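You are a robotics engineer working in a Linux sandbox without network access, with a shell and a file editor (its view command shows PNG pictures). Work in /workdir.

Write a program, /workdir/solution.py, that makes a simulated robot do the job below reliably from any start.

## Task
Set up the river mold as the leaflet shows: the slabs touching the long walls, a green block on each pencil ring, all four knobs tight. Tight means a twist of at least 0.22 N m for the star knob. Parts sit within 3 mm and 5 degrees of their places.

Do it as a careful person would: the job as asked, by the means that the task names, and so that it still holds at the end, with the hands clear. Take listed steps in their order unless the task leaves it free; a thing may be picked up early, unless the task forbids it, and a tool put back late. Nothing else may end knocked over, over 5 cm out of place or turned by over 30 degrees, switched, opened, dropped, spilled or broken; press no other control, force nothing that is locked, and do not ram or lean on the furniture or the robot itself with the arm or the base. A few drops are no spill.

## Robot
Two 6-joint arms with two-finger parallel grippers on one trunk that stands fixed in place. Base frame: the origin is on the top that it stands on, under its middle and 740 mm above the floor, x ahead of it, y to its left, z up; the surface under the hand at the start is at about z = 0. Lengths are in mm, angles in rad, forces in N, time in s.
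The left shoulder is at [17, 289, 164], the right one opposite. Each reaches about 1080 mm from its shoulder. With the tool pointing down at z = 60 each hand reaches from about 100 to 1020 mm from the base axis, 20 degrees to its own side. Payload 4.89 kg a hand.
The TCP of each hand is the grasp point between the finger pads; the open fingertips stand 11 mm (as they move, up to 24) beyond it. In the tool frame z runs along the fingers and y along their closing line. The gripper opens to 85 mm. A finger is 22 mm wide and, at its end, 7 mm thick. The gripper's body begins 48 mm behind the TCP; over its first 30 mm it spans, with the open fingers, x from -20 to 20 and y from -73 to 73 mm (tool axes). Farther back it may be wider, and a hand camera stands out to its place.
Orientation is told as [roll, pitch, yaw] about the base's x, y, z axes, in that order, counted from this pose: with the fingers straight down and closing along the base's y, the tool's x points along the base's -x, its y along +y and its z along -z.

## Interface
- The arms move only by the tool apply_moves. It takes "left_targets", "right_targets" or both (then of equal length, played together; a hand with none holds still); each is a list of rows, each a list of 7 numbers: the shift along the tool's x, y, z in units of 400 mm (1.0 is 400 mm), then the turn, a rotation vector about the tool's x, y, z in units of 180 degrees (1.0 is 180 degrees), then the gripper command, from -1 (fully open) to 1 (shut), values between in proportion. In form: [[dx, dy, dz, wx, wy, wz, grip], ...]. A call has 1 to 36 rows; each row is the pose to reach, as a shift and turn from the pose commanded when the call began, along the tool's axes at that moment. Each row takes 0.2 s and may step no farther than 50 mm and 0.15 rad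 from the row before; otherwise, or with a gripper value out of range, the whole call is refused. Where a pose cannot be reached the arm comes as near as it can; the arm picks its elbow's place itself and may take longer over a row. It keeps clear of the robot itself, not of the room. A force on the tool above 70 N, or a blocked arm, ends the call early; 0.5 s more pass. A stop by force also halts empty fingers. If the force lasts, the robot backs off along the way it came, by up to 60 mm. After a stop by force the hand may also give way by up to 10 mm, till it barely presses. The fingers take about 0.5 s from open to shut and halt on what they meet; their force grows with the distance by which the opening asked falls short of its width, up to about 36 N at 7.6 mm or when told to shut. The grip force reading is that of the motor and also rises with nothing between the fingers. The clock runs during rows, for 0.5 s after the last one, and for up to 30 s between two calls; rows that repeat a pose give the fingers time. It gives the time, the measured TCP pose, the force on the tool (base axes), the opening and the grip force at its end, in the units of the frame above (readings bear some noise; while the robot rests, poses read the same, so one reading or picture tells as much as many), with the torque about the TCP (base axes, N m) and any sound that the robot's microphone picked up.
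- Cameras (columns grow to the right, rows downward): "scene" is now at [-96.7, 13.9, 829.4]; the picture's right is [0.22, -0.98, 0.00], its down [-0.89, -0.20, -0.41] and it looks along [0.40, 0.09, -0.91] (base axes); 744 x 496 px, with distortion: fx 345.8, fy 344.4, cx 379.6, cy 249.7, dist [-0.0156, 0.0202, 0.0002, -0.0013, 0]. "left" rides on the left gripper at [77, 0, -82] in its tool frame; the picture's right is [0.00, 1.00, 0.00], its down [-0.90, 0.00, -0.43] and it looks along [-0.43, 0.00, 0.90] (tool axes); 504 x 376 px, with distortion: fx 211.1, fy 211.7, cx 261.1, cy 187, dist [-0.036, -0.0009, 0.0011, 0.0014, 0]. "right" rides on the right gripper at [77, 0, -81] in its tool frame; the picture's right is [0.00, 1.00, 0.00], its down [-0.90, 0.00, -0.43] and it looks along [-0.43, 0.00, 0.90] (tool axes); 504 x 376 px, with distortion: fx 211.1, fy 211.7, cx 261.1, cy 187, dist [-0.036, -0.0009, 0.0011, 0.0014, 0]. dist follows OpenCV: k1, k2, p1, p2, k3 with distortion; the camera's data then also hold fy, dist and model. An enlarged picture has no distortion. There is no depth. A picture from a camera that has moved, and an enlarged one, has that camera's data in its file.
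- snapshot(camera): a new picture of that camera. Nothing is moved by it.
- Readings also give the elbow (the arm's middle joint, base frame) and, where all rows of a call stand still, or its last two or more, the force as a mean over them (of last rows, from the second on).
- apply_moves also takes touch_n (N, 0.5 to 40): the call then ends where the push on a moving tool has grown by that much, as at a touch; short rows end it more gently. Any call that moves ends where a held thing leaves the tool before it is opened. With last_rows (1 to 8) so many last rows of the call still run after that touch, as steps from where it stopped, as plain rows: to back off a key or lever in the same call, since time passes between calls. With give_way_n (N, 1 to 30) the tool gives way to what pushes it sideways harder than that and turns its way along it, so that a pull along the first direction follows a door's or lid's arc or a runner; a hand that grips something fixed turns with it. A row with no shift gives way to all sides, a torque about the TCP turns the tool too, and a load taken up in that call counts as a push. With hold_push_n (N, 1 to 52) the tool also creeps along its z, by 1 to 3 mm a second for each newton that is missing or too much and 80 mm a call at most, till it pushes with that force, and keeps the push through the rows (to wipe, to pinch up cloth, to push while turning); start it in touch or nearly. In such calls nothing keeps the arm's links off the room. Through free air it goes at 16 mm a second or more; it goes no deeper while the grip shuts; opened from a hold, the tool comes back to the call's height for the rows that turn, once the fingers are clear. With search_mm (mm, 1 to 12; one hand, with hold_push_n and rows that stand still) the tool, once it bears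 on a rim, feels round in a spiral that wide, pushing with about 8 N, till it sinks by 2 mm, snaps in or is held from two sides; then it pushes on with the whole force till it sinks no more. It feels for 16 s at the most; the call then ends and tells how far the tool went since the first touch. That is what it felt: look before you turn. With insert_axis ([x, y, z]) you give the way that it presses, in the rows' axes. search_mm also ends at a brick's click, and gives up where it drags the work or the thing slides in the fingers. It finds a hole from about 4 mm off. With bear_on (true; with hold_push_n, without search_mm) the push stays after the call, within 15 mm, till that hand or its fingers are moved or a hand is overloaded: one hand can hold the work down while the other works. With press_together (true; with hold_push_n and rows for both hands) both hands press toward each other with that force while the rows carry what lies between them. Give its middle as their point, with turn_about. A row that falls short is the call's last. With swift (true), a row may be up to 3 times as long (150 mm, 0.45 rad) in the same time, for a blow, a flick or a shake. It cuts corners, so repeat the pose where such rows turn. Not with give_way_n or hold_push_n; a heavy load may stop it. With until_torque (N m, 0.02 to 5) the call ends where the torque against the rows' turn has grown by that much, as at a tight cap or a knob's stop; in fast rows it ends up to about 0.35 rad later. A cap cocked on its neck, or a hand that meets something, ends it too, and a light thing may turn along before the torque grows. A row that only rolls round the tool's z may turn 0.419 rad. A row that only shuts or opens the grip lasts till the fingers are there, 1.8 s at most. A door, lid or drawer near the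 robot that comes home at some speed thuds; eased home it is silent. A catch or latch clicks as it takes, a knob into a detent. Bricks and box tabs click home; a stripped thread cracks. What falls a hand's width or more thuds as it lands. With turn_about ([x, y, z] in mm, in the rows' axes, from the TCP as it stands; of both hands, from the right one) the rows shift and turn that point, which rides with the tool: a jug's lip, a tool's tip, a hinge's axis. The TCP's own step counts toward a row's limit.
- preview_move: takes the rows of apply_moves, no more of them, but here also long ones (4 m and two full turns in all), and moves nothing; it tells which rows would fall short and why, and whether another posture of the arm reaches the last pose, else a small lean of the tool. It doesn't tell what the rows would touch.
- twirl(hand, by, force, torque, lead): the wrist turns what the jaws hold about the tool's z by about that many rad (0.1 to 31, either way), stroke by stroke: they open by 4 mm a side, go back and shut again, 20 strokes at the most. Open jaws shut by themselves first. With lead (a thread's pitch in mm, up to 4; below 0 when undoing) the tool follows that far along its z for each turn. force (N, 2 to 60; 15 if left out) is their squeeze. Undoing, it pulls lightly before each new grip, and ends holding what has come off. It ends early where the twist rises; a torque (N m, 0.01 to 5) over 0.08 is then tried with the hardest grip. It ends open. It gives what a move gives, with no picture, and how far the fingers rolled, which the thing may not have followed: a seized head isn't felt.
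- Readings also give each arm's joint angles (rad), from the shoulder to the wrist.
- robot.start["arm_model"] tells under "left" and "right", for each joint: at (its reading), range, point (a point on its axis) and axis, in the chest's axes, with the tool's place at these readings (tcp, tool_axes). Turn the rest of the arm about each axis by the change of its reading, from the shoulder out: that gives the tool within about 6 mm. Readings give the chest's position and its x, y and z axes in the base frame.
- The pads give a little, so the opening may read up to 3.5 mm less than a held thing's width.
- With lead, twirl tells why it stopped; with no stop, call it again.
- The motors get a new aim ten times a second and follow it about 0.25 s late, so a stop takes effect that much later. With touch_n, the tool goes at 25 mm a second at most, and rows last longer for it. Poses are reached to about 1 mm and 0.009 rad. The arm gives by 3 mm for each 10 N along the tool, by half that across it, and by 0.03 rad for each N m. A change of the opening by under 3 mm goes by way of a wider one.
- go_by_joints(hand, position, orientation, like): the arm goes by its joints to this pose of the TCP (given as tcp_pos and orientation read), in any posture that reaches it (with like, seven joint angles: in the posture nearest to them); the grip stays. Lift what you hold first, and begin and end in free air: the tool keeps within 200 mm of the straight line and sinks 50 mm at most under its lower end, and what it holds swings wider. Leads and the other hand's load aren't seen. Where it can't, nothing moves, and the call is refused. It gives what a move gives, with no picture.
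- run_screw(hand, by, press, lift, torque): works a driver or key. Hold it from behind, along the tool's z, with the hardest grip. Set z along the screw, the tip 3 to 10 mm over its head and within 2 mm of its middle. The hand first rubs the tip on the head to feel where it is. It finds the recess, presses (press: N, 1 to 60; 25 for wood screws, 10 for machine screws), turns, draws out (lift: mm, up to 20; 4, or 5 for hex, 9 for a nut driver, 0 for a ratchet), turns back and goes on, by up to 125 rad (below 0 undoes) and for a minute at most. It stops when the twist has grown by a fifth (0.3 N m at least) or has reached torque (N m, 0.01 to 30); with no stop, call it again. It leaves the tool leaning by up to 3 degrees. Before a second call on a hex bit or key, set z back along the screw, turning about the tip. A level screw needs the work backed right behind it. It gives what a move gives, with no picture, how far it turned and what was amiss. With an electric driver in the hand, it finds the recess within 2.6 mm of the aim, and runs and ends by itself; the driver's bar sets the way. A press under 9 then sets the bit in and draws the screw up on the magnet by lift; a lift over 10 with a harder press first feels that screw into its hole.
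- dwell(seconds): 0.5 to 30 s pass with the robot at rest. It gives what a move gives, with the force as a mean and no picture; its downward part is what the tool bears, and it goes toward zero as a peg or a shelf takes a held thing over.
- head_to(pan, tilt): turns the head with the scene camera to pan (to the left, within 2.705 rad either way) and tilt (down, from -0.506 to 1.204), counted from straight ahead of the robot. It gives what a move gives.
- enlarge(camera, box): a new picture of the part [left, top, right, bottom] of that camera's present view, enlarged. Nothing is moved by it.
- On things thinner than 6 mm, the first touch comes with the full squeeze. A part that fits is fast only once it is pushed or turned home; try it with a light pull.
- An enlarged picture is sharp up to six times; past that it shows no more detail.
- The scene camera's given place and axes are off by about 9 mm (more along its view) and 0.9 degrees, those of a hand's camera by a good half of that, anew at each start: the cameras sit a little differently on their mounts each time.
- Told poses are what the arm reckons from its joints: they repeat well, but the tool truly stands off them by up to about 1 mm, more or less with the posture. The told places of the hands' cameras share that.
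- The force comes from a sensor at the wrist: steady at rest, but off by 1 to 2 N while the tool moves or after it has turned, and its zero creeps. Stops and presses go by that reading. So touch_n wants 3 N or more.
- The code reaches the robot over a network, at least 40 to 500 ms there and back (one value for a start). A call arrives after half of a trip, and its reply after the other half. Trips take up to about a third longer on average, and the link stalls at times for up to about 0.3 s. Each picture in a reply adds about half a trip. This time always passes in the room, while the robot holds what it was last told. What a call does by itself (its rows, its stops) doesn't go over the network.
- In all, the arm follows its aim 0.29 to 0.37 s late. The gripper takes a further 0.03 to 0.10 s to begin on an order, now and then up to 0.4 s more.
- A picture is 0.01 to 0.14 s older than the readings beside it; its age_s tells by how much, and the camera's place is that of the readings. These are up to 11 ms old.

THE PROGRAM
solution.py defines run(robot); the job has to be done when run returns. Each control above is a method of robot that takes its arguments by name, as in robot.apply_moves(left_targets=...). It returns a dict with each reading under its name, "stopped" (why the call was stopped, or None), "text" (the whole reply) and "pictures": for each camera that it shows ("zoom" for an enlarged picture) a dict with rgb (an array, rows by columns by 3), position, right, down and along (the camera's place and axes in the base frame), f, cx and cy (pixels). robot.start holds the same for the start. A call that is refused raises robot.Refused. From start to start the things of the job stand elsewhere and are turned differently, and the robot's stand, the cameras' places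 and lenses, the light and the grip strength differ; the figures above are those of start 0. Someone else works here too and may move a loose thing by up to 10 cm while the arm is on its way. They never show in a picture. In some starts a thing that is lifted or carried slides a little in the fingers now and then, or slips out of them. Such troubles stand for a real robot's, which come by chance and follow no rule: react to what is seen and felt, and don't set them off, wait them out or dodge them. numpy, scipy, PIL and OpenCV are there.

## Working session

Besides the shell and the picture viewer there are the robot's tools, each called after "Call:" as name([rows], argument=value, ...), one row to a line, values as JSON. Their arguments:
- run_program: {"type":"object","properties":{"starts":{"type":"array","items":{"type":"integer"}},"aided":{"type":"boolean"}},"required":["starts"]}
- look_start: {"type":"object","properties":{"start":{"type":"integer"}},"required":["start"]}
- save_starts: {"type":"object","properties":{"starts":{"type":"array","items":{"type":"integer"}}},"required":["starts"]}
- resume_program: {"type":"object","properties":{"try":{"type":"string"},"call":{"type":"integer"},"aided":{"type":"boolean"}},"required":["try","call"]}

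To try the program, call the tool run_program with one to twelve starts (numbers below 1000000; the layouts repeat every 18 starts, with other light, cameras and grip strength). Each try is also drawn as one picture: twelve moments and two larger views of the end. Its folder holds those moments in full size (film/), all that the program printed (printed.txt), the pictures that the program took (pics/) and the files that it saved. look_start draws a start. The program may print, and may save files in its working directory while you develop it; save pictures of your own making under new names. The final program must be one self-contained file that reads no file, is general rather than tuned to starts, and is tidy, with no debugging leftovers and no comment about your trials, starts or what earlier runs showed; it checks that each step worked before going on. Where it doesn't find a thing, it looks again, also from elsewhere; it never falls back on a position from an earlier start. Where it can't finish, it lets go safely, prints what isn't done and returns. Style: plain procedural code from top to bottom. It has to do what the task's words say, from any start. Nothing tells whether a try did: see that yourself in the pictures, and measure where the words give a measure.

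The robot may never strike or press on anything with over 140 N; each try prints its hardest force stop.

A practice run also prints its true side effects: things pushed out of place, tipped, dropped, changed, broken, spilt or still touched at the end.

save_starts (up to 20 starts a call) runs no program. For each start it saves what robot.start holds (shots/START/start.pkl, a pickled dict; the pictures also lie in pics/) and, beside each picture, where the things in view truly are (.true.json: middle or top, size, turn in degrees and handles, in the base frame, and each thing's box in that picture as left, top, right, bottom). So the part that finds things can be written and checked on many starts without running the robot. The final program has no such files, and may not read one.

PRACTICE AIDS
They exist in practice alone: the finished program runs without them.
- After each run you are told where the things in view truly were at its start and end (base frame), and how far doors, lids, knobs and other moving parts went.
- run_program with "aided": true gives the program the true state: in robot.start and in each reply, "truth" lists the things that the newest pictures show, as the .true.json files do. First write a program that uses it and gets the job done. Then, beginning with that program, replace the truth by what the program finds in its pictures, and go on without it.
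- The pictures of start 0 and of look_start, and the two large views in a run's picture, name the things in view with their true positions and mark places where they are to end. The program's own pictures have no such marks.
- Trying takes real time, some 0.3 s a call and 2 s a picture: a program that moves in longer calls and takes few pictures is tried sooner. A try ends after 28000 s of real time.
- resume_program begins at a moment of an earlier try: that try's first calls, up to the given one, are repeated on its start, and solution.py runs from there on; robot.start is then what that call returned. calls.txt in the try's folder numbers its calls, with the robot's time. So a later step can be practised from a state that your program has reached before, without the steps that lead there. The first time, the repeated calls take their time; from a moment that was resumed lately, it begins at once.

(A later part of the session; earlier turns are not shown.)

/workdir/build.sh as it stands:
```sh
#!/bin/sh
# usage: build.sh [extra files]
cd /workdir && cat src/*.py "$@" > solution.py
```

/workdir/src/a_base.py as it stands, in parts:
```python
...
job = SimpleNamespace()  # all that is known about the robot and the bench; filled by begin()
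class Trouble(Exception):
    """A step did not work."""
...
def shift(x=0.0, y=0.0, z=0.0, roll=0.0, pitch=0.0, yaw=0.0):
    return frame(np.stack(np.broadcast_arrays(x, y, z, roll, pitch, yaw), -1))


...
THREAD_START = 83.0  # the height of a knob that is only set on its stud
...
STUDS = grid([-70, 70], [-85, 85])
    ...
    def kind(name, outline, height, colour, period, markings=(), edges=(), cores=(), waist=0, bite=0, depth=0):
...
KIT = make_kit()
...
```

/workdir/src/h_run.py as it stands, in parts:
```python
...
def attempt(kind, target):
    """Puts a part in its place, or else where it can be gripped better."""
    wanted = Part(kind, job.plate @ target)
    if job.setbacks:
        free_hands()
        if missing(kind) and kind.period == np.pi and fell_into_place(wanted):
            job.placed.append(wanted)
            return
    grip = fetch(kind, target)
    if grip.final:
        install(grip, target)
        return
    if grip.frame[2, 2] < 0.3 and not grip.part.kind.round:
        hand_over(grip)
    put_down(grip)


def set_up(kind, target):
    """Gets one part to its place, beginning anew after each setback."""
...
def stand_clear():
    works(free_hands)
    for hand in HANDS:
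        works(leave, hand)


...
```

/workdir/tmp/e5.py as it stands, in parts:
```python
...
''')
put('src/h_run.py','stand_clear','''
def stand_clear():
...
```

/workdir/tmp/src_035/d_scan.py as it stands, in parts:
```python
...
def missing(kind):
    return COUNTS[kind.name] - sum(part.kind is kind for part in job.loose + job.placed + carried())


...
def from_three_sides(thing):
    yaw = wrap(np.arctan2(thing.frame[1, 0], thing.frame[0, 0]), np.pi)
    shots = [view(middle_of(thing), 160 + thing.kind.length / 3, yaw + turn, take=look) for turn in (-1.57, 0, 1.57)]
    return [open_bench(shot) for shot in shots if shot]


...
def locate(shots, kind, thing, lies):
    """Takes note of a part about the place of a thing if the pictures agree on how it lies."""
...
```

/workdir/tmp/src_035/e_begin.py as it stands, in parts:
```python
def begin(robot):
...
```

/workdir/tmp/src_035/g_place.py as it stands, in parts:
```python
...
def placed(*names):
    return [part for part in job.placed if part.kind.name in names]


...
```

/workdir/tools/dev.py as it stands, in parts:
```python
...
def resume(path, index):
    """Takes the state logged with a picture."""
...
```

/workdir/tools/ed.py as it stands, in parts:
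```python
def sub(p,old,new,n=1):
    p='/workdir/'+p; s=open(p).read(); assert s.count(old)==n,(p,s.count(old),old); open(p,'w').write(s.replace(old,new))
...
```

```bash
cd /workdir && for s in 142 143 144 145 146 147; do echo == $s; grep -n -B2 -A8 "TIP knob" runs/036_start$s/log.txt | cut -c1-170; done; ls tools; cat tools/x9.py | head -30
```

```text
== 142
489-   .419 t=905.4 r insert>line_up [454.1 160.2 141.5   0.   -0.3   2.2] F [0.2, -0.3, 1.5] T [0.03, 0.0, -0.01] w 36.3 
490-   .420 t=907.1 r line_up>set_gap [454.1 160.2 141.5   0.   -0.3   2.2] F [0.1, -0.3, 1.2] T [0.03, -0.02, -0.01] w 44.1 
491:TIP knob [454.36 159.55 141.38  -0.    -0.05   2.28]
492-   .421 t=908.8 r line_up>set_gap [454.1 160.2 141.5   0.   -0.3   2.2] F [0.2, -0.6, 1.4] T [0.07, 0.0, 0.0] w 0.0 
493-   .422 t=910.4 r line_up>line_up [454.2 160.1 134.5   0.   -0.3   2.2] F [0.2, 0.3, -0.1] T [-0.04, 0.03, -0.01] w 0.0 
494-   .423 look#164 right line_up>line_up [ 0.04  0.06  0.06  0.08 -0.27 -0.07]
495-CHECK_HOLD ? NameError("name 'kind' is not defined")
496-INSERT ? NameError("name 'height' is not defined")
497-Setback: the knob slipped out of the fingers
498-   .424 t=913.7 r free_hands>get_clear [453.9 160.1 170.6   0.   -0.3   2.2] F [0.0, -0.5, -0.1] T [0.1, 0.01, 0.02] w 0.0 
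499-   .425 look#165 left search>search [0. 0. 0. 0. 0. 0.]
== 143
554-   .478 t=988.7 r insert>line_up [454.9 161.4 137.7   0.1   0.2  -2. ] F [-0.3, -0.1, -0.6] T [0.01, -0.03, 0.01] w 35.5 
555-   .479 t=990.4 r line_up>set_gap [454.9 161.5 137.7   0.1   0.2  -2. ] F [-0.3, -0.2, -0.5] T [0.02, -0.02, 0.0] w 44.4 
556:TIP knob [454.98 161.33 137.46  -0.    -0.01  -1.91]
557-   .480 t=992.0 r line_up>set_gap [455.  161.4 137.7   0.1   0.2  -2. ] F [-0.2, -0.5, 0.0] T [0.08, -0.02, 0.01] w 0.0 
558-   .481 t=993.4 r line_up>line_up [454.8 161.6 134.5   0.1   0.2  -2. ] F [0.0, 0.1, -0.4] T [-0.01, 0.0, 0.0] w 0.0 
559-   .482 look#196 right line_up>line_up [ 0.81  0.09 -0.21  0.15  0.2  -0.02]
560-   .483 t=995.2 r line_up>line_up [453.9 161.4 134.7  -0.4   0.   -2. ] F [0.1, 0.3, -0.1] T [-0.04, 0.02, 0.0] w 0.0 
561-   .484 look#197 right line_up>line_up [-0.41 -0.06 -0.31 -0.33  0.13 -0.07]
562-CHECK_HOLD ? NameError("name 'kind' is not defined")
563-INSERT ? NameError("name 'height' is not defined")
564-Setback: the knob slipped out of the fingers
== 144
449-   .375 t=743.5 r insert>line_up [283.5 160.6 136.3  -0.2  -0.1   2.3] F [0.2, -0.6, -0.1] T [0.08, 0.03, 0.0] w 35.6 
450-   .376 t=745.1 r line_up>set_gap [283.6 160.6 136.3  -0.3   0.4   2.3] F [0.6, 0.2, -0.1] T [-0.05, 0.1, -0.02] w 43.9 
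451:TIP knob [283.81 159.51 136.16  -0.     0.05   2.11]
452-   .377 t=746.7 r line_up>set_gap [283.6 160.6 136.3  -0.3   0.4   2.3] F [0.5, -0.1, 0.0] T [0.0, 0.07, -0.01] w 0.0 
453-   .378 t=748.1 r line_up>line_up [283.6 160.4 134.2  -0.3   0.4   2.3] F [-0.5, -0.1, -1.1] T [0.02, -0.06, 0.0] w 0.0 
454-   .379 look#136 right line_up>line_up [-0.19  0.5  -0.28 -0.23  0.31  0.24]
455-   .380 t=749.9 r line_up>line_up [283.8 159.4 134.5  -0.2  -0.1   2.3] F [0.1, 0.4, -0.1] T [-0.04, -0.01, -0.01] w 0.0 
456-   .381 look#137 right line_up>line_up [-0.08 -0.59 -0.41 -0.12 -0.19  0.26]
457-   .382 t=751.6 r line_up>line_up [283.6 160.4 134.9  -0.2  -0.1   1.8] F [-0.4, -0.8, 0.9] T [0.1, -0.06, 0.02] w 0.0 
458-   .383 look#138 right line_up>line_up [-0.24  0.19  0.51 -0.14 -0.2  -0.26]
459-CHECK_HOLD ? NameError("name 'kind' is not defined")
== 145
427-   .367 t=753.2 r insert>line_up [283.9 160.8 137.9   0.    0.   -1.9] F [0.7, 0.0, -1.6] T [0.03, 0.12, 0.02] w 35.7 
428-   .368 t=754.9 r line_up>set_gap [283.9 160.8 137.9   0.    0.   -1.9] F [0.6, 0.4, -1.2] T [-0.01, 0.13, 0.02] w 43.7 
429:TIP knob [284.85 160.79 137.23   0.    -0.09  -1.95]
430-   .369 t=756.5 r line_up>set_gap [284.6 161.  137.8   0.    0.   -1.9] F [0.6, 0.6, -1.3] T [-0.06, 0.1, 0.02] w 0.0 
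431-   .370 t=757.9 r line_up>line_up [284.8 161.1 134.7   0.    0.   -1.9] F [0.1, -0.8, 0.5] T [0.12, 0.03, 0.02] w 0.0 
432-   .371 look#147 right line_up>line_up [ 0.75  0.47  0.29 -0.01  0.06  0.07]
433-   .372 t=759.7 r line_up>line_up [283.7 160.9 135.1   0.    0.   -1.9] F [-0.4, 0.2, -0.8] T [-0.01, -0.04, -0.01] w 0.0 
434-   .373 look#148 right line_up>line_up [-0.27 -0.02  0.27 -0.01  0.07  0.07]
435-CHECK_HOLD ? NameError("name 'kind' is not defined")
436-INSERT ? NameError("name 'height' is not defined")
437-Setback: the knob slipped out of the fingers
== 146
529-   .455 t=896.5 r insert>line_up [284.6 160.8 140.6   0.    0.   -2.1] F [0.6, -1.1, -0.4] T [0.16, 0.1, 0.01] w 36.5 
530-   .456 t=898.2 r line_up>set_gap [284.5 160.7 140.5   0.3   0.1  -2.1] F [0.2, -1.2, 0.2] T [0.16, 0.03, 0.01] w 43.9 
531:TIP knob [285.49 160.95 140.21   0.     0.12  -2.04]
532-   .457 t=899.8 r line_up>set_gap [284.5 160.7 140.4   0.3   0.1  -2.1] F [0.3, -1.3, -0.3] T [0.18, 0.04, 0.01] w 0.0 
533-   .458 t=901.3 r line_up>line_up [284.5 160.8 135.8   0.4   0.1  -2.1] F [-0.1, -0.1, 0.3] T [0.02, -0.02, 0.0] w 0.0 
534-   .459 look#189 right line_up>line_up [-0.43  0.24  0.61  0.3  -0.05 -0.  ]
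535-CHECK_HOLD ? NameError("name 'kind' is not defined")
536-INSERT ? NameError("name 'height' is not defined")
537-Setback: the knob slipped out of the fingers
538-   .460 t=904.2 r free_hands>get_clear [285.1 160.9 169.6   0.4   0.1  -2.1] F [-0.8, 0.6, 0.3] T [-0.08, -0.11, -0.03] w 0.0 
539-   .461 look#190 left search>search [0. 0. 0. 0. 0. 0.]
== 147
597-   .508 t=985.9 r insert>line_up [284.   19.8 148.8  -0.1  -0.5  -1.1] F [0.0, -0.1, -1.0] T [0.0, 0.06, 0.03] w 36.3 
598-   .509 t=987.4 r line_up>set_gap [284.   19.8 148.7  -0.1  -0.5  -1.1] F [0.2, -0.2, -0.6] T [0.02, 0.08, 0.03] w 44.5 
599:TIP knob [284.41  20.55 148.22  -0.    -0.19  -1.18]
600-   .510 t=989.2 r line_up>set_gap [284.   19.8 148.7  -0.1  -0.5  -1.1] F [0.4, -0.1, -0.5] T [0.0, 0.11, 0.03] w 0.0 
601-   .511 t=991.0 r line_up>line_up [284.2  20.  136.3  -0.1  -0.5  -1.1] F [-0.1, 0.0, 0.1] T [0.02, -0.02, 0.0] w 0.0 
602-   .512 look#197 right line_up>line_up [ 0.52 -0.18  0.92 -0.07 -0.33  0.13]
603-CHECK_HOLD ? NameError("name 'kind' is not defined")
604-INSERT ? NameError("name 'height' is not defined")
605-Setback: the knob slipped out of the fingers
606-   .513 t=994.0 r free_hands>get_clear [284.3  20.  169.6  -0.1  -0.5  -1.1] F [0.4, 0.1, -0.6] T [-0.01, 0.05, -0.01] w 0.0 
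607-   .514 look#198 left search>search [0. 0. 0. 0. 0. 0.]
collect.py
dev.py
ed.py
lab.py
montage.py
ortho0.py
probe.py
x1.py
x10.py
x2.py
x3.py
x4.py
x5.py
x6.py
x7.py
x8.py
x9.py
xlib.py


# recovery test: lets go of a wall over the mold
_insert = insert
class Done(BaseException): pass
DROPPED = []
def insert(grip, place):
    dice = np.random.default_rng(int(abs(job.fix['left'][0]) * 1e4))
    if DROPPED or len(job.placed) < dice.choice([0, 1, 2, 2, 2, 2, 3, 3]):
        return _insert(grip, place)
    DROPPED.append(1)
    hand, kind = grip.hand, grip.part.kind
    pose = raised(placing_pose(grip, place, obstacles()), kind.depth + 28); far = dice.choice([0, 0.1, 0.4, 1, 1])
    for _ in range(50):
        inward = (job.plate - place)[:2, 3]
        goal = pose + far * np.r_[inward * dice.uniform(0.05, 0.8) + dice.uniform(-30, 30, 2), dice.uniform(0, 25), 0, 0, dice.uniform(-0.7, 0.7) * (1 if kind.length < 200 else 0.3)]
        if clearance(hand, goal, grip.width, obstacles(), grip)[0] > 3: break
    travel(hand, goal)
    set_gap(hand, grip.width + 8); print('TIP', kind.name, far, pp(goal)); set_gap(hand, 0)
    raise Trouble('let go on purpose')
_set_up = set_up
def set_up(kind, target):
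    if kind.name == 'slab': raise Done()
    if len(job.placed) == int(abs(job.fix['left'][1]) * 1e4) % 4:
        keep = list(job.loose); print('TIP empty', fell_into_place(Part(kind, job.plate @ target))); search_mold(kind); job.loose[:] = keep
    _set_up(kind, target)
_search = search
def search(kinds):
    if job.vain_searches: raise Done()
    _search(kinds)
```

```bash
cd /workdir && grep -n -B3 -A12 "resume(" tools/x*.py | head -70; grep -n -A22 "^def begin" src/e_begin.py; for s in 142 143 144 145 146 147; do sed -n 1,2p runs/036_start$s/calls.txt | cut -c1-150; done; sed -n 370,378p runs/036_start145/calls.txt | cut -c1-150
```

```text
tools/x1.py-1-def run(robot):
tools/x1.py:2:    begin(robot); resume('/workdir/runs/016_start5/log.pkl', 44); job.reply = robot.start
tools/x1.py-3-    h = 'left'; job.aim[h] = measured(h); look(h)
tools/x1.py-4-    for z in (80, 100, 115, 130, 145):
tools/x1.py-5-        straight(h, np.r_[312.2, 322.9, z, 0, 0, 0.012], rest=2)
tools/x1.py-6-    look(h); look('scene')
tools/x1.py-7-    a = job.aim[h].copy(); b = np.r_[400.7, 61.7, 145, 0, 0, -np.pi / 2]
tools/x1.py-8-    for t in (.05, .1, .15, .2, .3, .4, .6):
tools/x1.py-9-        straight(h, a + t * (b - a), rest=2)
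1:def begin(robot):
2-    start = robot.start
3-    vars(job).clear()
4-    vars(job).update(
5-        robot=robot, reply=start, pictures=0, loose=[], placed=[], blue={}, plate_for={},
6-        fix={camera: np.zeros(6) for camera in HANDS + ("scene",)}, grip=dict.fromkeys(HANDS), rings=[], upset=False,
7-        bias={hand: np.zeros(3) for hand in HANDS}, gap=dict.fromkeys(HANDS, 85.0), setbacks=0,
8-        bumps={hand: [] for hand in HANDS}, vain_searches=0,
9-        base={hand: np.add(start["arm_model"][hand]["point"][0], start["chest position"]) for hand in HANDS})
10-    job.chance = np.random.default_rng(0)
11-    job.aim = {hand: measured(hand) for hand in HANDS}
12-    job.mount_offset = {hand: mount_offset(hand, start["pictures"][hand]) for hand in HANDS}
13-    job.bench = np.array([job.base["right"][:2], job.base["left"][:2] + (400, 0)])  # until it is seen
14-
15-
16-def overview(slack):
17-    """Finds the bench, the plate and the leaflet with the head camera, turning the head if need be."""
18-    for pan, tilt in [(0.2, 1.12), (0, 1.2), (0.45, 1.0), (-0.2, 1.0)]:
19-        shot = look("scene")
20-        if works(find_bench, shot, slack) and (job.plate_for or works(find_plate, shot)) and works(find_leaflet, shot):
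21-            return shot
22-        job.reply = job.robot.head_to(pan=pan, tilt=tilt)
23-        job.blue.clear()
1 1.0 s apply_moves
2 4.7 s apply_moves
1 0.9 s apply_moves
2 4.0 s apply_moves
1 0.9 s apply_moves
2 4.4 s apply_moves
1 0.9 s apply_moves
2 4.1 s apply_moves
1 0.9 s apply_moves
2 4.1 s apply_moves
1 1.0 s apply_moves
2 4.2 s apply_moves
370 757.9 s apply_moves
371 758.1 s snapshot
372 759.7 s apply_moves
373 759.9 s snapshot
374 762.9 s apply_moves
375 763.1 s snapshot
376 766.1 s snapshot
377 772.1 s snapshot
378 776.6 s apply_moves
```

```bash
cd /workdir && cp -r src tmp/src_036 && cat > tmp/e.py <<'EOF'
from ed import *
sub('src/h_run.py','''            job.placed.append(wanted)
            return
    grip = fetch''','''            job.placed.append(wanted)
            return
        if missing(kind) and kind.name == "knob":  # it may have slipped onto its stud
            locate(from_three_sides(wanted), kind, wanted, [shift(z=THREAD_START)])
    grip = fetch''')
EOF
PYTHONPATH=tools python3 tmp/e.py
cat > tools/x11.py <<'EOF'


class Done(BaseException): pass
_attempt = attempt
TRIES = []
def attempt(kind, target):
    TRIES.append(0)
    if len(TRIES) == 1: raise Trouble('slipped')
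    if len(TRIES) > 5: raise Done()
    _attempt(kind, target)
def search(kinds):
    raise Done()
def run(robot):
    begin(robot); resume('/workdir/runs/036_start145/log.pkl', 148); job.reply = robot.start
    n = len(placed('knob')); print('knobs', n)
    set_up(KIT['knob'], shift(*STUDS[::-1][n], THREAD_START))
    stand_clear()
EOF
./build.sh tools/x11.py tools/dev.py; grep -n "lens" src/*.py | head; for s in 142 143 144 145 146 147; do grep -c "doesn't go in" runs/036_start$s/log.txt; grep -m3 "INSERT knob [12][0-9]" runs/036_start$s/log.txt; done
```

```text
src/c_vision.py:59:    lens = np.array([[f, 0, picture["cx"]], [0, picture.get("fy", f), picture["cy"]], [0, 0, 1]])
src/c_vision.py:62:    u, v = cv2.initUndistortRectifyMap(lens, np.array(picture.get("dist", [0] * 5), float), None, ideal,
15
INSERT knob 19.9
INSERT knob 19.5
INSERT knob 19.6
15
INSERT knob 20.2
INSERT knob 19.8
INSERT knob 19.7
0
0
15
INSERT knob 20.0
INSERT knob 19.2
INSERT knob 19.3
17
INSERT knob 19.6
INSERT knob 19.2
INSERT knob 19.0
```

Call:
resume_program(try="036_start145", call=373)

```text
start 145: the program ran to its end; ended at 760 s after 0 calls; force stops 0; side effects: none; picture: runs/037_start145/film.png
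truly, at the start (base frame, mm): walnut slab middle [392.0, 317.0, 10.0], turned 180.0 degrees; long wall middle [379.0, 582.0, 22.0], turned -171.0 degrees; short wall middle [366.0, -126.0, 22.0], turned -73.0 degrees; clamp bar middle [431.0, -441.0, 7.0], turned -86.0 degrees; walnut slab middle [336.0, 419.0, 10.0], turned -4.0 degrees; long wall middle [517.0, 507.0, 22.0], turned 173.0 degrees; short wall middle [202.0, -66.0, 22.0], turned -33.0 degrees; clamp bar middle [508.0, -352.0, 7.0], turned -111.0 degrees; hold-down block middle [279.0, -225.0, 12.0], turned -48.0 degrees; hold-down block middle [489.0, -176.0, 12.0], turned -33.0 degrees; hold-down block middle [222.0, 178.0, 12.0], turned -109.0 degrees; hold-down block middle [424.0, -194.0, 12.0], turned -179.0 degrees; star knob middle [84.0, -122.0, 10.0], turned -38.0 degrees; star knob middle [178.0, -272.0, 10.0], turned -122.0 degrees; star knob middle [289.0, -359.0, 10.0], turned -89.0 degrees; star knob middle [564.0, -182.0, 10.0], turned 22.0 degrees
truly, at the end (base frame, mm): walnut slab middle [412.0, 91.0, 28.0], turned -90.0 degrees; long wall middle [282.0, 90.0, 40.0], turned 90.0 degrees; short wall middle [369.0, 227.0, 40.0], turned -90.0 degrees; clamp bar middle [368.0, 20.0, 69.0], turned -90.0 degrees; walnut slab middle [324.0, 89.0, 28.0], turned 90.0 degrees; long wall middle [454.0, 90.0, 40.0], turned -90.0 degrees; short wall middle [368.0, -46.0, 40.0], turned -90.0 degrees; clamp bar middle [369.0, 160.0, 69.0], turned -90.0 degrees; hold-down block middle [314.0, 18.0, 50.0], turned -32.0 degrees; hold-down block middle [422.0, 21.0, 50.0], turned -170.0 degrees; star knob middle [84.0, -122.0, 10.0], turned -38.0 degrees; star knob middle [178.0, -272.0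, 10.0], turned -122.0 degrees; star knob middle [289.0, -359.0, 10.0], turned -89.0 degrees; star knob middle [315.0, 187.0, 52.0], turned -41.0 degrees; leaflet middle [646.0, 82.0, 133.0], turned -91.0 degrees; address label middle [306.0, 832.0, 75.0], turned -90.0 degrees
real 0 cpu 0 pictures 0 MB 99
KeyError: 'left'
```

```bash
cd /workdir; cat runs/037_start145/log.txt | cut -c1-200; sed -n 421,425p runs/036_start142/calls.txt
```

```text
Traceback (most recent call last):
  File "solution.py", line 1874, in run
    try: _run(Rec(robot))
         ~~~~^^^^^^^^^^^^
  File "solution.py", line 1784, in run
    begin(robot); resume('/workdir/runs/036_start145/log.pkl', 148); job.reply = robot.start
    ~~~~~^^^^^^^
  File "solution.py", line 1121, in begin
    job.mount_offset = {hand: mount_offset(hand, start["pictures"][hand]) for hand in HANDS}
                                                 ~~~~~~~~~~~~~~~~~^^^^^^
KeyError: 'left'
real 0 cpu 0 pictures 0 MB 99
421 908.8 s apply_moves
422 910.4 s apply_moves
423 910.6 s snapshot
424 913.7 s apply_moves
425 913.9 s snapshot
```

```bash
cd /workdir && ./build.sh && awk 'length>120' solution.py; python3 -c "import solution" && wc -l solution.py && grep -n "open(\|pickle\|truth\|DEV\|import " solution.py; python3 -m pyflakes solution.py 2>&1 | head; cp solution.py tmp/final_A.py; md5sum solution.py
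```

```text
1770 solution.py
7:import re
8:from collections import Counter
9:from itertools import chain, product
10:from types import SimpleNamespace
12:import cv2
13:import numpy as np
14:from numpy.linalg import inv, norm
15:from scipy import ndimage
16:from scipy.interpolate import CubicSpline
17:from scipy.spatial import KDTree
18:from scipy.spatial.transform import Rotation
python3.13: No module named pyflakes
6bdf453a52bc3fc05ac987f45969b8c6  solution.py
```

Call:
run_program(starts=[212,213,214,215,216,217,218,219,220,221,222,223])

```text
start 212: the program ran to its end; ended at 1480 s after 405 calls; force stops 0; side effects: none; picture: runs/038_start212/film.png
truly, at the start (base frame, mm): walnut slab middle [370.0, 259.0, 10.0], turned -1.0 degrees; long wall middle [369.0, 426.0, 22.0], turned 0.0 degrees; short wall middle [440.0, -172.0, 22.0], turned -96.0 degrees; clamp bar middle [426.0, -314.0, 7.0], turned -90.0 degrees; walnut slab middle [333.0, 356.0, 10.0], turned -1.0 degrees; long wall middle [367.0, 565.0, 22.0], turned 142.0 degrees; short wall middle [453.0, -240.0, 22.0], turned -112.0 degrees; clamp bar middle [637.0, -378.0, 7.0], turned 7.0 degrees; hold-down block middle [189.0, -41.0, 12.0], turned -63.0 degrees; hold-down block middle [383.0, -425.0, 12.0], turned -45.0 degrees; hold-down block middle [133.0, -97.0, 12.0], turned 33.0 degrees; hold-down block middle [259.0, -154.0, 12.0], turned -3.0 degrees; star knob middle [155.0, -353.0, 10.0], turned -7.0 degrees; star knob middle [178.0, -195.0, 10.0], turned 177.0 degrees; star knob middle [445.0, -414.0, 10.0], turned 54.0 degrees; star knob middle [261.0, -319.0, 10.0], turned 68.0 degrees
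truly, at the end (base frame, mm): walnut slab middle [412.0, 42.0, 28.0], turned -90.0 degrees; long wall middle [454.0, 41.0, 40.0], turned -90.0 degrees; short wall middle [368.0, 177.0, 40.0], turned -90.0 degrees; clamp bar middle [368.0, 111.0, 69.0], turned -90.0 degrees; walnut slab middle [324.0, 39.0, 28.0], turned 90.0 degrees; long wall middle [282.0, 40.0, 40.0], turned 90.0 degrees; short wall middle [369.0, -96.0, 40.0], turned -90.0 degrees; clamp bar middle [369.0, -30.0, 69.0], turned 90.0 degrees; hold-down block middle [315.0, -31.0, 50.0], turned -65.0 degrees; hold-down block middle [422.0, -27.0, 50.0], turned 44.0 degrees; hold-down block middle [421.0, 112.0, 50.0], turned -48.0 degrees; star knob middle [453.0, -30.0, 85.0], turned -118.0 degrees; star knob middle [453.0, 110.0, 85.0], turned 167.0 degrees; star knob middle [283.0, 110.0, 85.0], turned 42.0 degrees; star knob middle [283.0, -30.0, 85.0], turned 6.0 degrees; address label middle [306.0, 782.0, 75.0], turned -90.0 degrees
Setback: the short wall didn't come up with the hand
The mold is set up.

start 213: the program ran to its end; ended at 1462 s after 422 calls; force stops 0; side effects: none; picture: runs/038_start213/film.png
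truly, at the start (base frame, mm): walnut slab middle [297.0, 317.0, 10.0], turned -180.0 degrees; short wall middle [532.0, -208.0, 22.0], turned -83.0 degrees; clamp bar middle [514.0, -306.0, 7.0], turned 83.0 degrees; walnut slab middle [275.0, 402.0, 10.0], turned -2.0 degrees; short wall middle [291.0, -372.0, 22.0], turned 8.0 degrees; clamp bar middle [242.0, -143.0, 7.0], turned -88.0 degrees; hold-down block middle [236.0, 100.0, 12.0], turned 167.0 degrees; hold-down block middle [184.0, -273.0, 12.0], turned 10.0 degrees; hold-down block middle [411.0, -392.0, 12.0], turned -113.0 degrees; hold-down block middle [316.0, -246.0, 12.0], turned 86.0 degrees; star knob middle [257.0, -212.0, 10.0], turned -8.0 degrees; star knob middle [397.0, -181.0, 10.0], turned -34.0 degrees; star knob middle [160.0, 49.0, 10.0], turned -67.0 degrees; star knob middle [172.0, -337.0, 10.0], turned 81.0 degrees; leaflet middle [637.0, 56.0, 133.0], turned -93.0 degrees
truly, at the end (base frame, mm): walnut slab middle [324.0, 89.0, 28.0], turned 90.0 degrees; long wall middle [454.0, 90.0, 40.0], turned -90.0 degrees; short wall middle [369.0, 226.0, 40.0], turned -90.0 degrees; clamp bar middle [368.0, 20.0, 69.0], turned 90.0 degrees; walnut slab middle [412.0, 91.0, 28.0], turned -90.0 degrees; long wall middle [282.0, 90.0, 40.0], turned 90.0 degrees; short wall middle [369.0, -46.0, 40.0], turned 90.0 degrees; clamp bar middle [369.0, 160.0, 69.0], turned -90.0 degrees; hold-down block middle [314.0, 19.0, 50.0], turned 176.0 degrees; hold-down block middle [422.0, 161.0, 50.0], turned -39.0 degrees; hold-down block middle [422.0, 21.0, 50.0], turned -112.0 degrees; hold-down block middle [314.0, 159.0, 50.0], turned 98.0 degrees; star knob middle [453.0, 160.0, 85.0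], turned -45.0 degrees; star knob middle [283.0, 160.0, 85.0], turned -65.0 degrees; star knob middle [283.0, 20.0, 85.0], turned -122.0 degrees; star knob middle [453.0, 20.0, 85.0], turned -12.0 degrees
Setback: the slab has slid in the fingers
The mold is set up.

start 214: the program ran to its end; ended at 1306 s after 385 calls; force stops 0; side effects: none; picture: runs/038_start214/film.png
truly, at the start (base frame, mm): walnut slab middle [331.0, 309.0, 10.0], turned 4.0 degrees; long wall middle [363.0, 475.0, 22.0], turned 4.0 degrees; short wall middle [368.0, -168.0, 22.0], turned -97.0 degrees; clamp bar middle [514.0, -229.0, 7.0], turned -89.0 degrees; walnut slab middle [373.0, 400.0, 10.0], turned 0.0 degrees; long wall middle [337.0, 550.0, 22.0], turned -176.0 degrees; short wall middle [510.0, -274.0, 22.0], turned 88.0 degrees; clamp bar middle [535.0, -378.0, 7.0], turned -99.0 degrees; hold-down block middle [217.0, -293.0, 12.0], turned -139.0 degrees; hold-down block middle [102.0, -214.0, 12.0], turned -18.0 degrees; hold-down block middle [205.0, -33.0, 12.0], turned 111.0 degrees; hold-down block middle [501.0, -14.0, 12.0], turned 115.0 degrees; star knob middle [336.0, -294.0, 10.0], turned 97.0 degrees; star knob middle [313.0, -414.0, 10.0], turned -101.0 degrees; star knob middle [143.0, 34.0, 10.0], turned -109.0 degrees; leaflet middle [648.0, 82.0, 133.0], turned -90.0 degrees
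truly, at the end (base frame, mm): walnut slab middle [324.0, 89.0, 28.0], turned 90.0 degrees; long wall middle [282.0, 90.0, 40.0], turned 90.0 degrees; short wall middle [369.0, -46.0, 40.0], turned -90.0 degrees; clamp bar middle [368.0, 161.0, 69.0], turned -90.0 degrees; walnut slab middle [412.0, 92.0, 28.0], turned -90.0 degrees; long wall middle [454.0, 90.0, 40.0], turned -90.0 degrees; short wall middle [369.0, 227.0, 40.0], turned 90.0 degrees; clamp bar middle [368.0, 20.0, 69.0], turned -90.0 degrees; hold-down block middle [421.0, 22.0, 50.0], turned -160.0 degrees; hold-down block middle [422.0, 162.0, 50.0], turned -89.0 degrees; hold-down block middle [314.0, 158.0, 50.0], turned 122.0 degrees; hold-down block middle [315.0, 19.0, 50.0], turned 116.0 degrees; star knob middle [283.0, 160.0, 85.0], turned 61.0 degrees; star knob middle [453.0, 20.0, 85.0], turned 157.0 degrees; star knob middle [453.0, 160.0, 85.0], turned -118.0 degrees; star knob middle [283.0, 20.0, 85.0], turned 6.0 degrees
The mold is set up.

start 215: the program ran to its end; ended at 1589 s after 459 calls; force stops 0; side effects: none; picture: runs/038_start215/film.png
truly, at the start (base frame, mm): walnut slab middle [364.0, 313.0, 10.0], turned 2.0 degrees; long wall middle [461.0, 480.0, 22.0], turned -8.0 degrees; short wall middle [458.0, -392.0, 22.0], turned 72.0 degrees; clamp bar middle [484.0, -210.0, 7.0], turned -110.0 degrees; walnut slab middle [314.0, 402.0, 10.0], turned 0.0 degrees; long wall middle [513.0, 582.0, 22.0], turned -15.0 degrees; short wall middle [186.0, -124.0, 22.0], turned -1.0 degrees; clamp bar middle [487.0, -312.0, 7.0], turned 80.0 degrees; hold-down block middle [234.0, 8.0, 12.0], turned -169.0 degrees; hold-down block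 middle [176.0, 127.0, 12.0], turned -17.0 degrees; hold-down block middle [110.0, -245.0, 12.0], turned 9.0 degrees; hold-down block middle [149.0, 72.0, 12.0], turned -79.0 degrees; star knob middle [263.0, -198.0, 10.0], turned -172.0 degrees; star knob middle [408.0, -120.0, 10.0], turned 53.0 degrees; star knob middle [542.0, -98.0, 10.0], turned 8.0 degrees; star knob middle [210.0, -312.0, 10.0], turned -126.0 degrees
truly, at the end (base frame, mm): walnut slab middle [324.0, 89.0, 28.0], turned 90.0 degrees; long wall middle [454.0, 90.0, 40.0], turned -90.0 degrees; short wall middle [369.0, 227.0, 40.0], turned 90.0 degrees; clamp bar middle [368.0, 20.0, 69.0], turned -90.0 degrees; walnut slab middle [412.0, 92.0, 28.0], turned -90.0 degrees; long wall middle [282.0, 90.0, 40.0], turned 90.0 degrees; short wall middle [368.0, -46.0, 40.0], turned -90.0 degrees; clamp bar middle [368.0, 161.0, 69.0], turned 90.0 degrees; hold-down block middle [315.0, 20.0, 50.0], turned -160.0 degrees; hold-down block middle [422.0, 22.0, 50.0], turned 11.0 degrees; hold-down block middle [315.0, 159.0, 50.0], turned -75.0 degrees; star knob middle [283.0, 160.0, 85.0], turned 162.0 degrees; star knob middle [283.0, 20.0, 85.0], turned -15.0 degrees; star knob middle [453.0, 160.0, 85.0], turned -57.0 degrees; star knob middle [453.0, 20.0, 85.0], turned 159.0 degrees; address label middle [306.0, 832.0, 75.0], turned -90.0 degrees
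Setback: the slab isn't where it was
Setback: the block doesn't go in
The mold is set up.

start 216: the program ran to its end; ended at 1333 s after 409 calls; force stops 0; side effects: none; picture: runs/038_start216/film.png
truly, at the start (base frame, mm): walnut slab middle [390.0, 302.0, 10.0], turned 173.0 degrees; long wall middle [327.0, 514.0, 22.0], turned 5.0 degrees; short wall middle [519.0, -74.0, 22.0], turned -5.0 degrees; clamp bar middle [428.0, -290.0, 7.0], turned -87.0 degrees; walnut slab middle [404.0, 417.0, 10.0], turned -5.0 degrees; short wall middle [225.0, -88.0, 22.0], turned 178.0 degrees; clamp bar middle [461.0, -228.0, 7.0], turned 94.0 degrees; hold-down block middle [196.0, 98.0, 12.0], turned 43.0 degrees; hold-down block middle [61.0, -174.0, 12.0], turned -98.0 degrees; hold-down block middle [147.0, -72.0, 12.0], turned 17.0 degrees; hold-down block middle [422.0, -126.0, 12.0], turned -45.0 degrees; star knob middle [419.0, -416.0, 10.0], turned -16.0 degrees; star knob middle [254.0, -344.0, 10.0], turned 71.0 degrees; star knob middle [609.0, -326.0, 10.0], turned 14.0 degrees; star knob middle [285.0, -165.0, 10.0], turned 122.0 degrees; leaflet middle [650.0, 78.0, 133.0], turned -90.0 degrees
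truly, at the end (base frame, mm): walnut slab middle [324.0, 89.0, 28.0], turned 90.0 degrees; long wall middle [454.0, 90.0, 40.0], turned -90.0 degrees; short wall middle [369.0, 227.0, 40.0], turned -90.0 degrees; clamp bar middle [368.0, 160.0, 69.0], turned -90.0 degrees; walnut slab middle [412.0, 91.0, 28.0], turned -90.0 degrees; long wall middle [282.0, 90.0, 40.0], turned 90.0 degrees; short wall middle [368.0, -46.0, 40.0], turned 90.0 degrees; clamp bar middle [368.0, 21.0, 69.0], turned 90.0 degrees; hold-down block middle [315.0, 19.0, 50.0], turned 55.0 degrees; hold-down block middle [422.0, 162.0, 50.0], turned -105.0 degrees; hold-down block middle [421.0, 22.0, 50.0], turned 15.0 degrees; hold-down block middle [314.0, 160.0, 50.0], turned -36.0 degrees; star knob middle [283.0, 20.0, 85.0], turned -65.0 degrees; star knob middle [453.0, 20.0, 85.0], turned 7.0 degrees; star knob middle [283.0, 160.0, 85.0], turned -11.0 degrees; star knob middle [453.0, 160.0, 85.0], turned 93.0 degrees
Setback: the bar isn't where it was
The mold is set up.

start 217: the program ran to its end; ended at 2164 s after 717 calls; force stops 0; side effects: none; picture: runs/038_start217/film.png
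truly, at the start (base frame, mm): walnut slab middle [392.0, 317.0, 10.0], turned 180.0 degrees; long wall middle [379.0, 582.0, 22.0], turned -171.0 degrees; short wall middle [366.0, -126.0, 22.0], turned -73.0 degrees; clamp bar middle [431.0, -441.0, 7.0], turned -86.0 degrees; walnut slab middle [336.0, 419.0, 10.0], turned -4.0 degrees; long wall middle [517.0, 507.0, 22.0], turned 173.0 degrees; short wall middle [202.0, -66.0, 22.0], turned -33.0 degrees; clamp bar middle [508.0, -352.0, 7.0], turned -111.0 degrees; hold-down block middle [279.0, -225.0, 12.0], turned -48.0 degrees; hold-down block middle [489.0, -176.0, 12.0], turned -33.0 degrees; hold-down block middle [222.0, 178.0, 12.0], turned -109.0 degrees; hold-down block middle [424.0, -194.0, 12.0], turned -179.0 degrees; star knob middle [84.0, -122.0, 10.0], turned -38.0 degrees; star knob middle [178.0, -272.0, 10.0], turned -122.0 degrees; star knob middle [289.0, -359.0, 10.0], turned -89.0 degrees; star knob middle [564.0, -182.0, 10.0], turned 22.0 degrees
truly, at the end (base frame, mm): walnut slab middle [412.0, 91.0, 28.0], turned -90.0 degrees; long wall middle [282.0, 90.0, 40.0], turned 90.0 degrees; short wall middle [369.0, 226.0, 40.0], turned -90.0 degrees; clamp bar middle [368.0, 20.0, 69.0], turned -90.0 degrees; walnut slab middle [324.0, 89.0, 28.0], turned 90.0 degrees; long wall middle [454.0, 90.0, 40.0], turned -90.0 degrees; short wall middle [367.0, -47.0, 40.0], turned -90.0 degrees; clamp bar middle [368.0, 160.0, 69.0], turned -90.0 degrees; hold-down block middle [422.0, 21.0, 50.0], turned -31.0 degrees; hold-down block middle [314.0, 19.0, 50.0], turned -34.0 degrees; hold-down block middle [422.0, 162.0, 50.0], turned -119.0 degrees; hold-down block middle [314.0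, 158.0, 50.0], turned -167.0 degrees; star knob middle [283.0, 20.0, 85.0], turned 37.0 degrees; star knob middle [453.0, 20.0, 85.0], turned 137.0 degrees; star knob middle [283.0, 160.0, 85.0], turned -114.0 degrees; star knob middle [453.0, 160.0, 85.0], turned 55.0 degrees
truly, parts that move: brown mailer right inner wall turns from 90 (shut) to 0 (open) degrees: 0 at the start, 0 to 0 on the way, 0 at the end
Setback: the right hand stopped on its way: stopped in row 15 (right hand): the held thing left the tool; the commanded pose is now the measured one
Setback: the short wall didn't come up with the hand
Setback: the short wall isn't where it was
Setback: the short wall isn't where it was
Setback: the bar isn't where it was
Setback: the knob doesn't go in
Setback: the knob doesn't go in
The mold is set up.

start 218: the program ran to its end; ended at 1353 s after 422 calls; force stops 0; side effects: none; picture: runs/038_start218/film.png
truly, at the start (base frame, mm): walnut slab middle [159.0, 273.0, 10.0], turned 17.0 degrees; long wall middle [425.0, 615.0, 22.0], turned 172.0 degrees; short wall middle [386.0, -98.0, 22.0], turned 79.0 degrees; clamp bar middle [552.0, -253.0, 7.0], turned -76.0 degrees; walnut slab middle [362.0, 393.0, 10.0], turned -1.0 degrees; long wall middle [514.0, 469.0, 22.0], turned 4.0 degrees; short wall middle [345.0, -186.0, 22.0], turned -103.0 degrees; clamp bar middle [348.0, -332.0, 7.0], turned -87.0 degrees; hold-down block middle [195.0, -25.0, 12.0], turned 63.0 degrees; hold-down block middle [231.0, 32.0, 12.0], turned 47.0 degrees; hold-down block middle [226.0, 93.0, 12.0], turned -164.0 degrees; hold-down block middle [492.0, -377.0, 12.0], turned -171.0 degrees; star knob middle [181.0, -94.0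, 10.0], turned -148.0 degrees; star knob middle [398.0, -437.0, 10.0], turned 106.0 degrees; star knob middle [305.0, -262.0, 10.0], turned -56.0 degrees; star knob middle [151.0, -224.0, 10.0], turned -119.0 degrees
truly, at the end (base frame, mm): walnut slab middle [324.0, 89.0, 28.0], turned 90.0 degrees; long wall middle [282.0, 90.0, 40.0], turned 90.0 degrees; short wall middle [368.0, -46.0, 40.0], turned 90.0 degrees; clamp bar middle [368.0, 20.0, 69.0], turned -90.0 degrees; walnut slab middle [412.0, 92.0, 28.0], turned -90.0 degrees; long wall middle [454.0, 90.0, 40.0], turned -90.0 degrees; short wall middle [369.0, 226.0, 40.0], turned -90.0 degrees; clamp bar middle [367.0, 161.0, 69.0], turned -90.0 degrees; hold-down block middle [422.0, 161.0, 50.0], turned 97.0 degrees; hold-down block middle [315.0, 19.0, 50.0], turned 41.0 degrees; hold-down block middle [314.0, 160.0, 50.0], turned -155.0 degrees; hold-down block middle [421.0, 22.0, 50.0], turned -154.0 degrees; star knob middle [453.0, 160.0, 85.0], turned -113.0 degrees; star knob middle [453.0, 20.0, 85.0], turned 55.0 degrees; star knob middle [283.0, 160.0, 85.0], turned -158.0 degrees; star knob middle [283.0, 20.0, 85.0], turned 136.0 degrees
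Setback: the bar didn't come up with the hand
Setback: the knob isn't where it was
The mold is set up.

start 219: the program ran to its end; ended at 1438 s after 419 calls; force stops 0; side effects: none; picture: runs/038_start219/film.png
truly, at the start (base frame, mm): walnut slab middle [373.0, 310.0, 10.0], turned 0.0 degrees; long wall middle [457.0, 506.0, 22.0], turned 9.0 degrees; short wall middle [436.0, -133.0, 22.0], turned -86.0 degrees; clamp bar middle [471.0, -272.0, 7.0], turned -87.0 degrees; walnut slab middle [327.0, 404.0, 10.0], turned -172.0 degrees; long wall middle [380.0, 580.0, 22.0], turned -2.0 degrees; short wall middle [461.0, -203.0, 22.0], turned -104.0 degrees; clamp bar middle [178.0, -315.0, 7.0], turned 84.0 degrees; hold-down block middle [249.0, -413.0, 12.0], turned 163.0 degrees; hold-down block middle [499.0, 38.0, 12.0], turned -69.0 degrees; hold-down block middle [113.0, -142.0, 12.0], turned -19.0 degrees; hold-down block middle [223.0, -118.0, 12.0], turned -67.0 degrees; star knob middle [401.0, -407.0, 10.0], turned 149.0 degrees; star knob middle [328.0, -222.0, 10.0], turned -169.0 degrees; star knob middle [579.0, -338.0, 10.0], turned 78.0 degrees; star knob middle [165.0, -56.0, 10.0], turned 44.0 degrees
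truly, at the end (base frame, mm): walnut slab middle [412.0, 92.0, 28.0], turned -90.0 degrees; long wall middle [282.0, 90.0, 40.0], turned 90.0 degrees; short wall middle [368.0, 227.0, 40.0], turned -90.0 degrees; clamp bar middle [368.0, 161.0, 69.0], turned -90.0 degrees; walnut slab middle [324.0, 89.0, 28.0], turned 90.0 degrees; long wall middle [454.0, 90.0, 40.0], turned -90.0 degrees; short wall middle [368.0, -46.0, 40.0], turned -90.0 degrees; clamp bar middle [369.0, 21.0, 69.0], turned 90.0 degrees; hold-down block middle [422.0, 162.0, 50.0], turned 132.0 degrees; hold-down block middle [315.0, 19.0, 50.0], turned -64.0 degrees; hold-down block middle [421.0, 22.0, 50.0], turned 11.0 degrees; hold-down block middle [315.0, 159.0, 50.0], turned -61.0 degrees; star knob middle [453.0, 20.0, 85.0], turned 89.0 degrees; star knob middle [283.0, 160.0, 85.0], turned 116.0 degrees; star knob middle [453.0, 160.0, 85.0], turned 58.0 degrees; star knob middle [283.0, 20.0, 85.0], turned 8.0 degrees
Setback: the slab isn't where it was
The mold is set up.

start 220: the program ran to its end; ended at 1407 s after 411 calls; force stops 0; side effects: none; picture: runs/038_start220/film.png
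truly, at the start (base frame, mm): walnut slab middle [293.0, 304.0, 10.0], turned 5.0 degrees; long wall middle [403.0, 476.0, 22.0], turned -5.0 degrees; short wall middle [466.0, -409.0, 22.0], turned 81.0 degrees; clamp bar middle [486.0, -275.0, 7.0], turned -87.0 degrees; walnut slab middle [373.0, 400.0, 10.0], turned 0.0 degrees; long wall middle [431.0, 585.0, 22.0], turned -20.0 degrees; short wall middle [448.0, -175.0, 22.0], turned -90.0 degrees; clamp bar middle [468.0, -328.0, 7.0], turned -91.0 degrees; hold-down block middle [285.0, -165.0, 12.0], turned -169.0 degrees; hold-down block middle [610.0, -201.0, 12.0], turned 177.0 degrees; hold-down block middle [140.0, 97.0, 12.0], turned -147.0 degrees; hold-down block middle [170.0, 45.0, 12.0], turned 3.0 degrees; star knob middle [423.0, -131.0, 10.0], turned 173.0 degrees; star knob middle [207.0, -388.0, 10.0], turned -66.0 degrees; star knob middle [100.0, -169.0, 10.0], turned -78.0 degrees; leaflet middle [615.0, 82.0, 133.0], turned -96.0 degrees
truly, at the end (base frame, mm): walnut slab middle [412.0, 91.0, 28.0], turned -90.0 degrees; long wall middle [454.0, 90.0, 40.0], turned -90.0 degrees; short wall middle [369.0, -46.0, 40.0], turned 90.0 degrees; clamp bar middle [368.0, 161.0, 69.0], turned -90.0 degrees; walnut slab middle [324.0, 89.0, 28.0], turned 90.0 degrees; long wall middle [282.0, 90.0, 40.0], turned 90.0 degrees; short wall middle [368.0, 227.0, 40.0], turned -90.0 degrees; clamp bar middle [368.0, 20.0, 69.0], turned -90.0 degrees; hold-down block middle [314.0, 19.0, 50.0], turned -159.0 degrees; hold-down block middle [421.0, 162.0, 50.0], turned 97.0 degrees; hold-down block middle [314.0, 159.0, 50.0], turned -139.0 degrees; hold-down block middle [422.0, 22.0, 50.0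], turned 14.0 degrees; star knob middle [283.0, 160.0, 85.0], turned 142.0 degrees; star knob middle [453.0, 20.0, 85.0], turned 14.0 degrees; star knob middle [283.0, 20.0, 85.0], turned -148.0 degrees; star knob middle [453.0, 160.0, 85.0], turned -85.0 degrees
Setback: the slab isn't where it was
The mold is set up.

start 221: the program ran to its end; ended at 1363 s after 417 calls; force stops 0; side effects: none; picture: runs/038_start221/film.png
truly, at the start (base frame, mm): walnut slab middle [283.0, 315.0, 10.0], turned 0.0 degrees; long wall middle [526.0, 485.0, 22.0], turned 4.0 degrees; short wall middle [402.0, -111.0, 22.0], turned -82.0 degrees; clamp bar middle [574.0, -256.0, 7.0], turned -86.0 degrees; walnut slab middle [354.0, 409.0, 10.0], turned 1.0 degrees; long wall middle [412.0, 574.0, 22.0], turned -170.0 degrees; short wall middle [410.0, -161.0, 22.0], turned -85.0 degrees; clamp bar middle [453.0, -327.0, 7.0], turned -90.0 degrees; hold-down block middle [498.0, 81.0, 12.0], turned -128.0 degrees; hold-down block middle [356.0, -209.0, 12.0], turned 170.0 degrees; hold-down block middle [415.0, -247.0, 12.0], turned 84.0 degrees; hold-down block middle [198.0, 104.0, 12.0], turned -125.0 degrees; star knob middle [231.0, -246.0, 10.0], turned 133.0 degrees; star knob middle [334.0, -438.0, 10.0], turned -64.0 degrees; star knob middle [420.0, -417.0, 10.0], turned -131.0 degrees; star knob middle [221.0, -314.0, 10.0], turned -134.0 degrees
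truly, at the end (base frame, mm): walnut slab middle [412.0, 92.0, 28.0], turned -90.0 degrees; long wall middle [454.0, 90.0, 40.0], turned -90.0 degrees; short wall middle [368.0, -46.0, 40.0], turned -90.0 degrees; clamp bar middle [368.0, 21.0, 69.0], turned -90.0 degrees; walnut slab middle [324.0, 89.0, 28.0], turned 90.0 degrees; long wall middle [282.0, 90.0, 40.0], turned 90.0 degrees; short wall middle [369.0, 227.0, 40.0], turned -90.0 degrees; clamp bar middle [368.0, 160.0, 69.0], turned -90.0 degrees; hold-down block middle [422.0, 21.0, 50.0], turned -127.0 degrees; hold-down block middle [314.0, 159.0, 50.0], turned 176.0 degrees; hold-down block middle [315.0, 19.0, 50.0], turned -125.0 degrees; star knob middle [283.0, 160.0, 85.0], turned 112.0 degrees; star knob middle [453.0, 20.0, 85.0], turned -169.0 degrees; star knob middle [453.0, 160.0, 85.0], turned -164.0 degrees; star knob middle [283.0, 20.0, 85.0], turned 161.0 degrees; address label middle [306.0, 832.0, 75.0], turned -90.0 degrees
Setback: the bar isn't where it was
The mold is set up.

start 222: the program ran to its end; ended at 1227 s after 374 calls; force stops 0; side effects: none; picture: runs/038_start222/film.png
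truly, at the start (base frame, mm): walnut slab middle [373.0, 310.0, 10.0], turned 0.0 degrees; long wall middle [455.0, 471.0, 22.0], turned 5.0 degrees; short wall middle [473.0, -98.0, 22.0], turned -85.0 degrees; clamp bar middle [462.0, -269.0, 7.0], turned -90.0 degrees; walnut slab middle [373.0, 400.0, 10.0], turned 0.0 degrees; long wall middle [357.0, 590.0, 22.0], turned -172.0 degrees; short wall middle [534.0, -193.0, 22.0], turned 117.0 degrees; clamp bar middle [584.0, -381.0, 7.0], turned 80.0 degrees; hold-down block middle [314.0, -155.0, 12.0], turned 92.0 degrees; hold-down block middle [111.0, 11.0, 12.0], turned -81.0 degrees; hold-down block middle [286.0, -259.0, 12.0], turned 4.0 degrees; hold-down block middle [184.0, 137.0, 12.0], turned -163.0 degrees; star knob middle [227.0, -156.0, 10.0], turned -151.0 degrees; star knob middle [268.0, -391.0, 10.0], turned 127.0 degrees; star knob middle [382.0, -199.0, 10.0], turned -15.0 degrees; leaflet middle [647.0, 149.0, 133.0], turned -90.0 degrees
truly, at the end (base frame, mm): walnut slab middle [412.0, 91.0, 28.0], turned -90.0 degrees; long wall middle [454.0, 90.0, 40.0], turned -90.0 degrees; short wall middle [368.0, -46.0, 40.0], turned -90.0 degrees; clamp bar middle [369.0, 160.0, 69.0], turned -90.0 degrees; walnut slab middle [324.0, 89.0, 28.0], turned 90.0 degrees; long wall middle [282.0, 90.0, 40.0], turned 90.0 degrees; short wall middle [368.0, 226.0, 40.0], turned 90.0 degrees; clamp bar middle [368.0, 20.0, 69.0], turned 90.0 degrees; hold-down block middle [315.0, 158.0, 50.0], turned 98.0 degrees; hold-down block middle [314.0, 19.0, 50.0], turned 6.0 degrees; hold-down block middle [423.0, 21.0, 50.0], turned -137.0 degrees; star knob middle [453.0, 160.0, 85.0], turned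 -165.0 degrees; star knob middle [283.0, 20.0, 85.0], turned 66.0 degrees; star knob middle [453.0, 20.0, 85.0], turned 1.0 degrees; star knob middle [283.0, 160.0, 85.0], turned -41.0 degrees; address label middle [306.0, 832.0, 75.0], turned -90.0 degrees
The mold is set up.

start 223: the program ran to its end; ended at 1365 s after 412 calls; force stops 0; side effects: none; picture: runs/038_start223/film.png
truly, at the start (base frame, mm): walnut slab middle [398.0, 311.0, 10.0], turned -1.0 degrees; long wall middle [303.0, 497.0, 22.0], turned 9.0 degrees; short wall middle [166.0, -87.0, 22.0], turned -3.0 degrees; clamp bar middle [490.0, -267.0, 7.0], turned -82.0 degrees; walnut slab middle [383.0, 405.0, 10.0], turned 0.0 degrees; long wall middle [416.0, 604.0, 22.0], turned -167.0 degrees; short wall middle [641.0, -154.0, 22.0], turned 65.0 degrees; clamp bar middle [469.0, -333.0, 7.0], turned -88.0 degrees; hold-down block middle [281.0, -151.0, 12.0], turned -109.0 degrees; hold-down block middle [331.0, -271.0, 12.0], turned -144.0 degrees; hold-down block middle [215.0, -186.0, 12.0], turned -5.0 degrees; hold-down block middle [195.0, 102.0, 12.0], turned -100.0 degrees; star knob middle [61.0, -292.0, 10.0], turned -154.0 degrees; star knob middle [68.0, -178.0, 10.0], turned -88.0 degrees; star knob middle [441.0, -137.0, 10.0], turned -126.0 degrees; leaflet middle [647.0, 148.0, 133.0], turned -90.0 degrees
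truly, at the end (base frame, mm): walnut slab middle [324.0, 89.0, 28.0], turned 90.0 degrees; long wall middle [454.0, 90.0, 40.0], turned -90.0 degrees; short wall middle [369.0, -46.0, 40.0], turned -90.0 degrees; clamp bar middle [369.0, 20.0, 69.0], turned -90.0 degrees; walnut slab middle [412.0, 91.0, 28.0], turned -90.0 degrees; long wall middle [282.0, 90.0, 40.0], turned 90.0 degrees; short wall middle [368.0, 227.0, 40.0], turned 90.0 degrees; clamp bar middle [368.0, 161.0, 69.0], turned -90.0 degrees; hold-down block middle [314.0, 158.0, 50.0], turned -81.0 degrees; hold-down block middle [422.0, 22.0, 50.0], turned -138.0 degrees; hold-down block middle [315.0, 19.0, 50.0], turned -7.0 degrees; hold-down block middle [422.0, 162.0, 50.0], turned -89.0 degrees; star knob middle [453.0, 20.0, 85.0], turned 54.0 degrees; star knob middle [453.0, 160.0, 85.0], turned -144.0 degrees; star knob middle [283.0, 160.0, 85.0], turned -143.0 degrees; star knob middle [283.0, 20.0, 85.0], turned 96.0 degrees
Setback: the block isn't where it was
The mold is set up.
```

```bash
cd /workdir && ls runs/038_start212 runs/038_start212/film; ls runs/038_start212/pics | wc -l
```

```text
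runs/038_start212:
calls.txt
film
film.png
pics
printed.txt
solution.py

runs/038_start212/film:
00_0s.png
01_46s.png
02_89s.png
03_128s.png
04_186s.png
05_288s.png
06_404s.png
07_622s.png
08_787s.png
09_1003s.png
10_1283s.png
11_1480s.png
276
```

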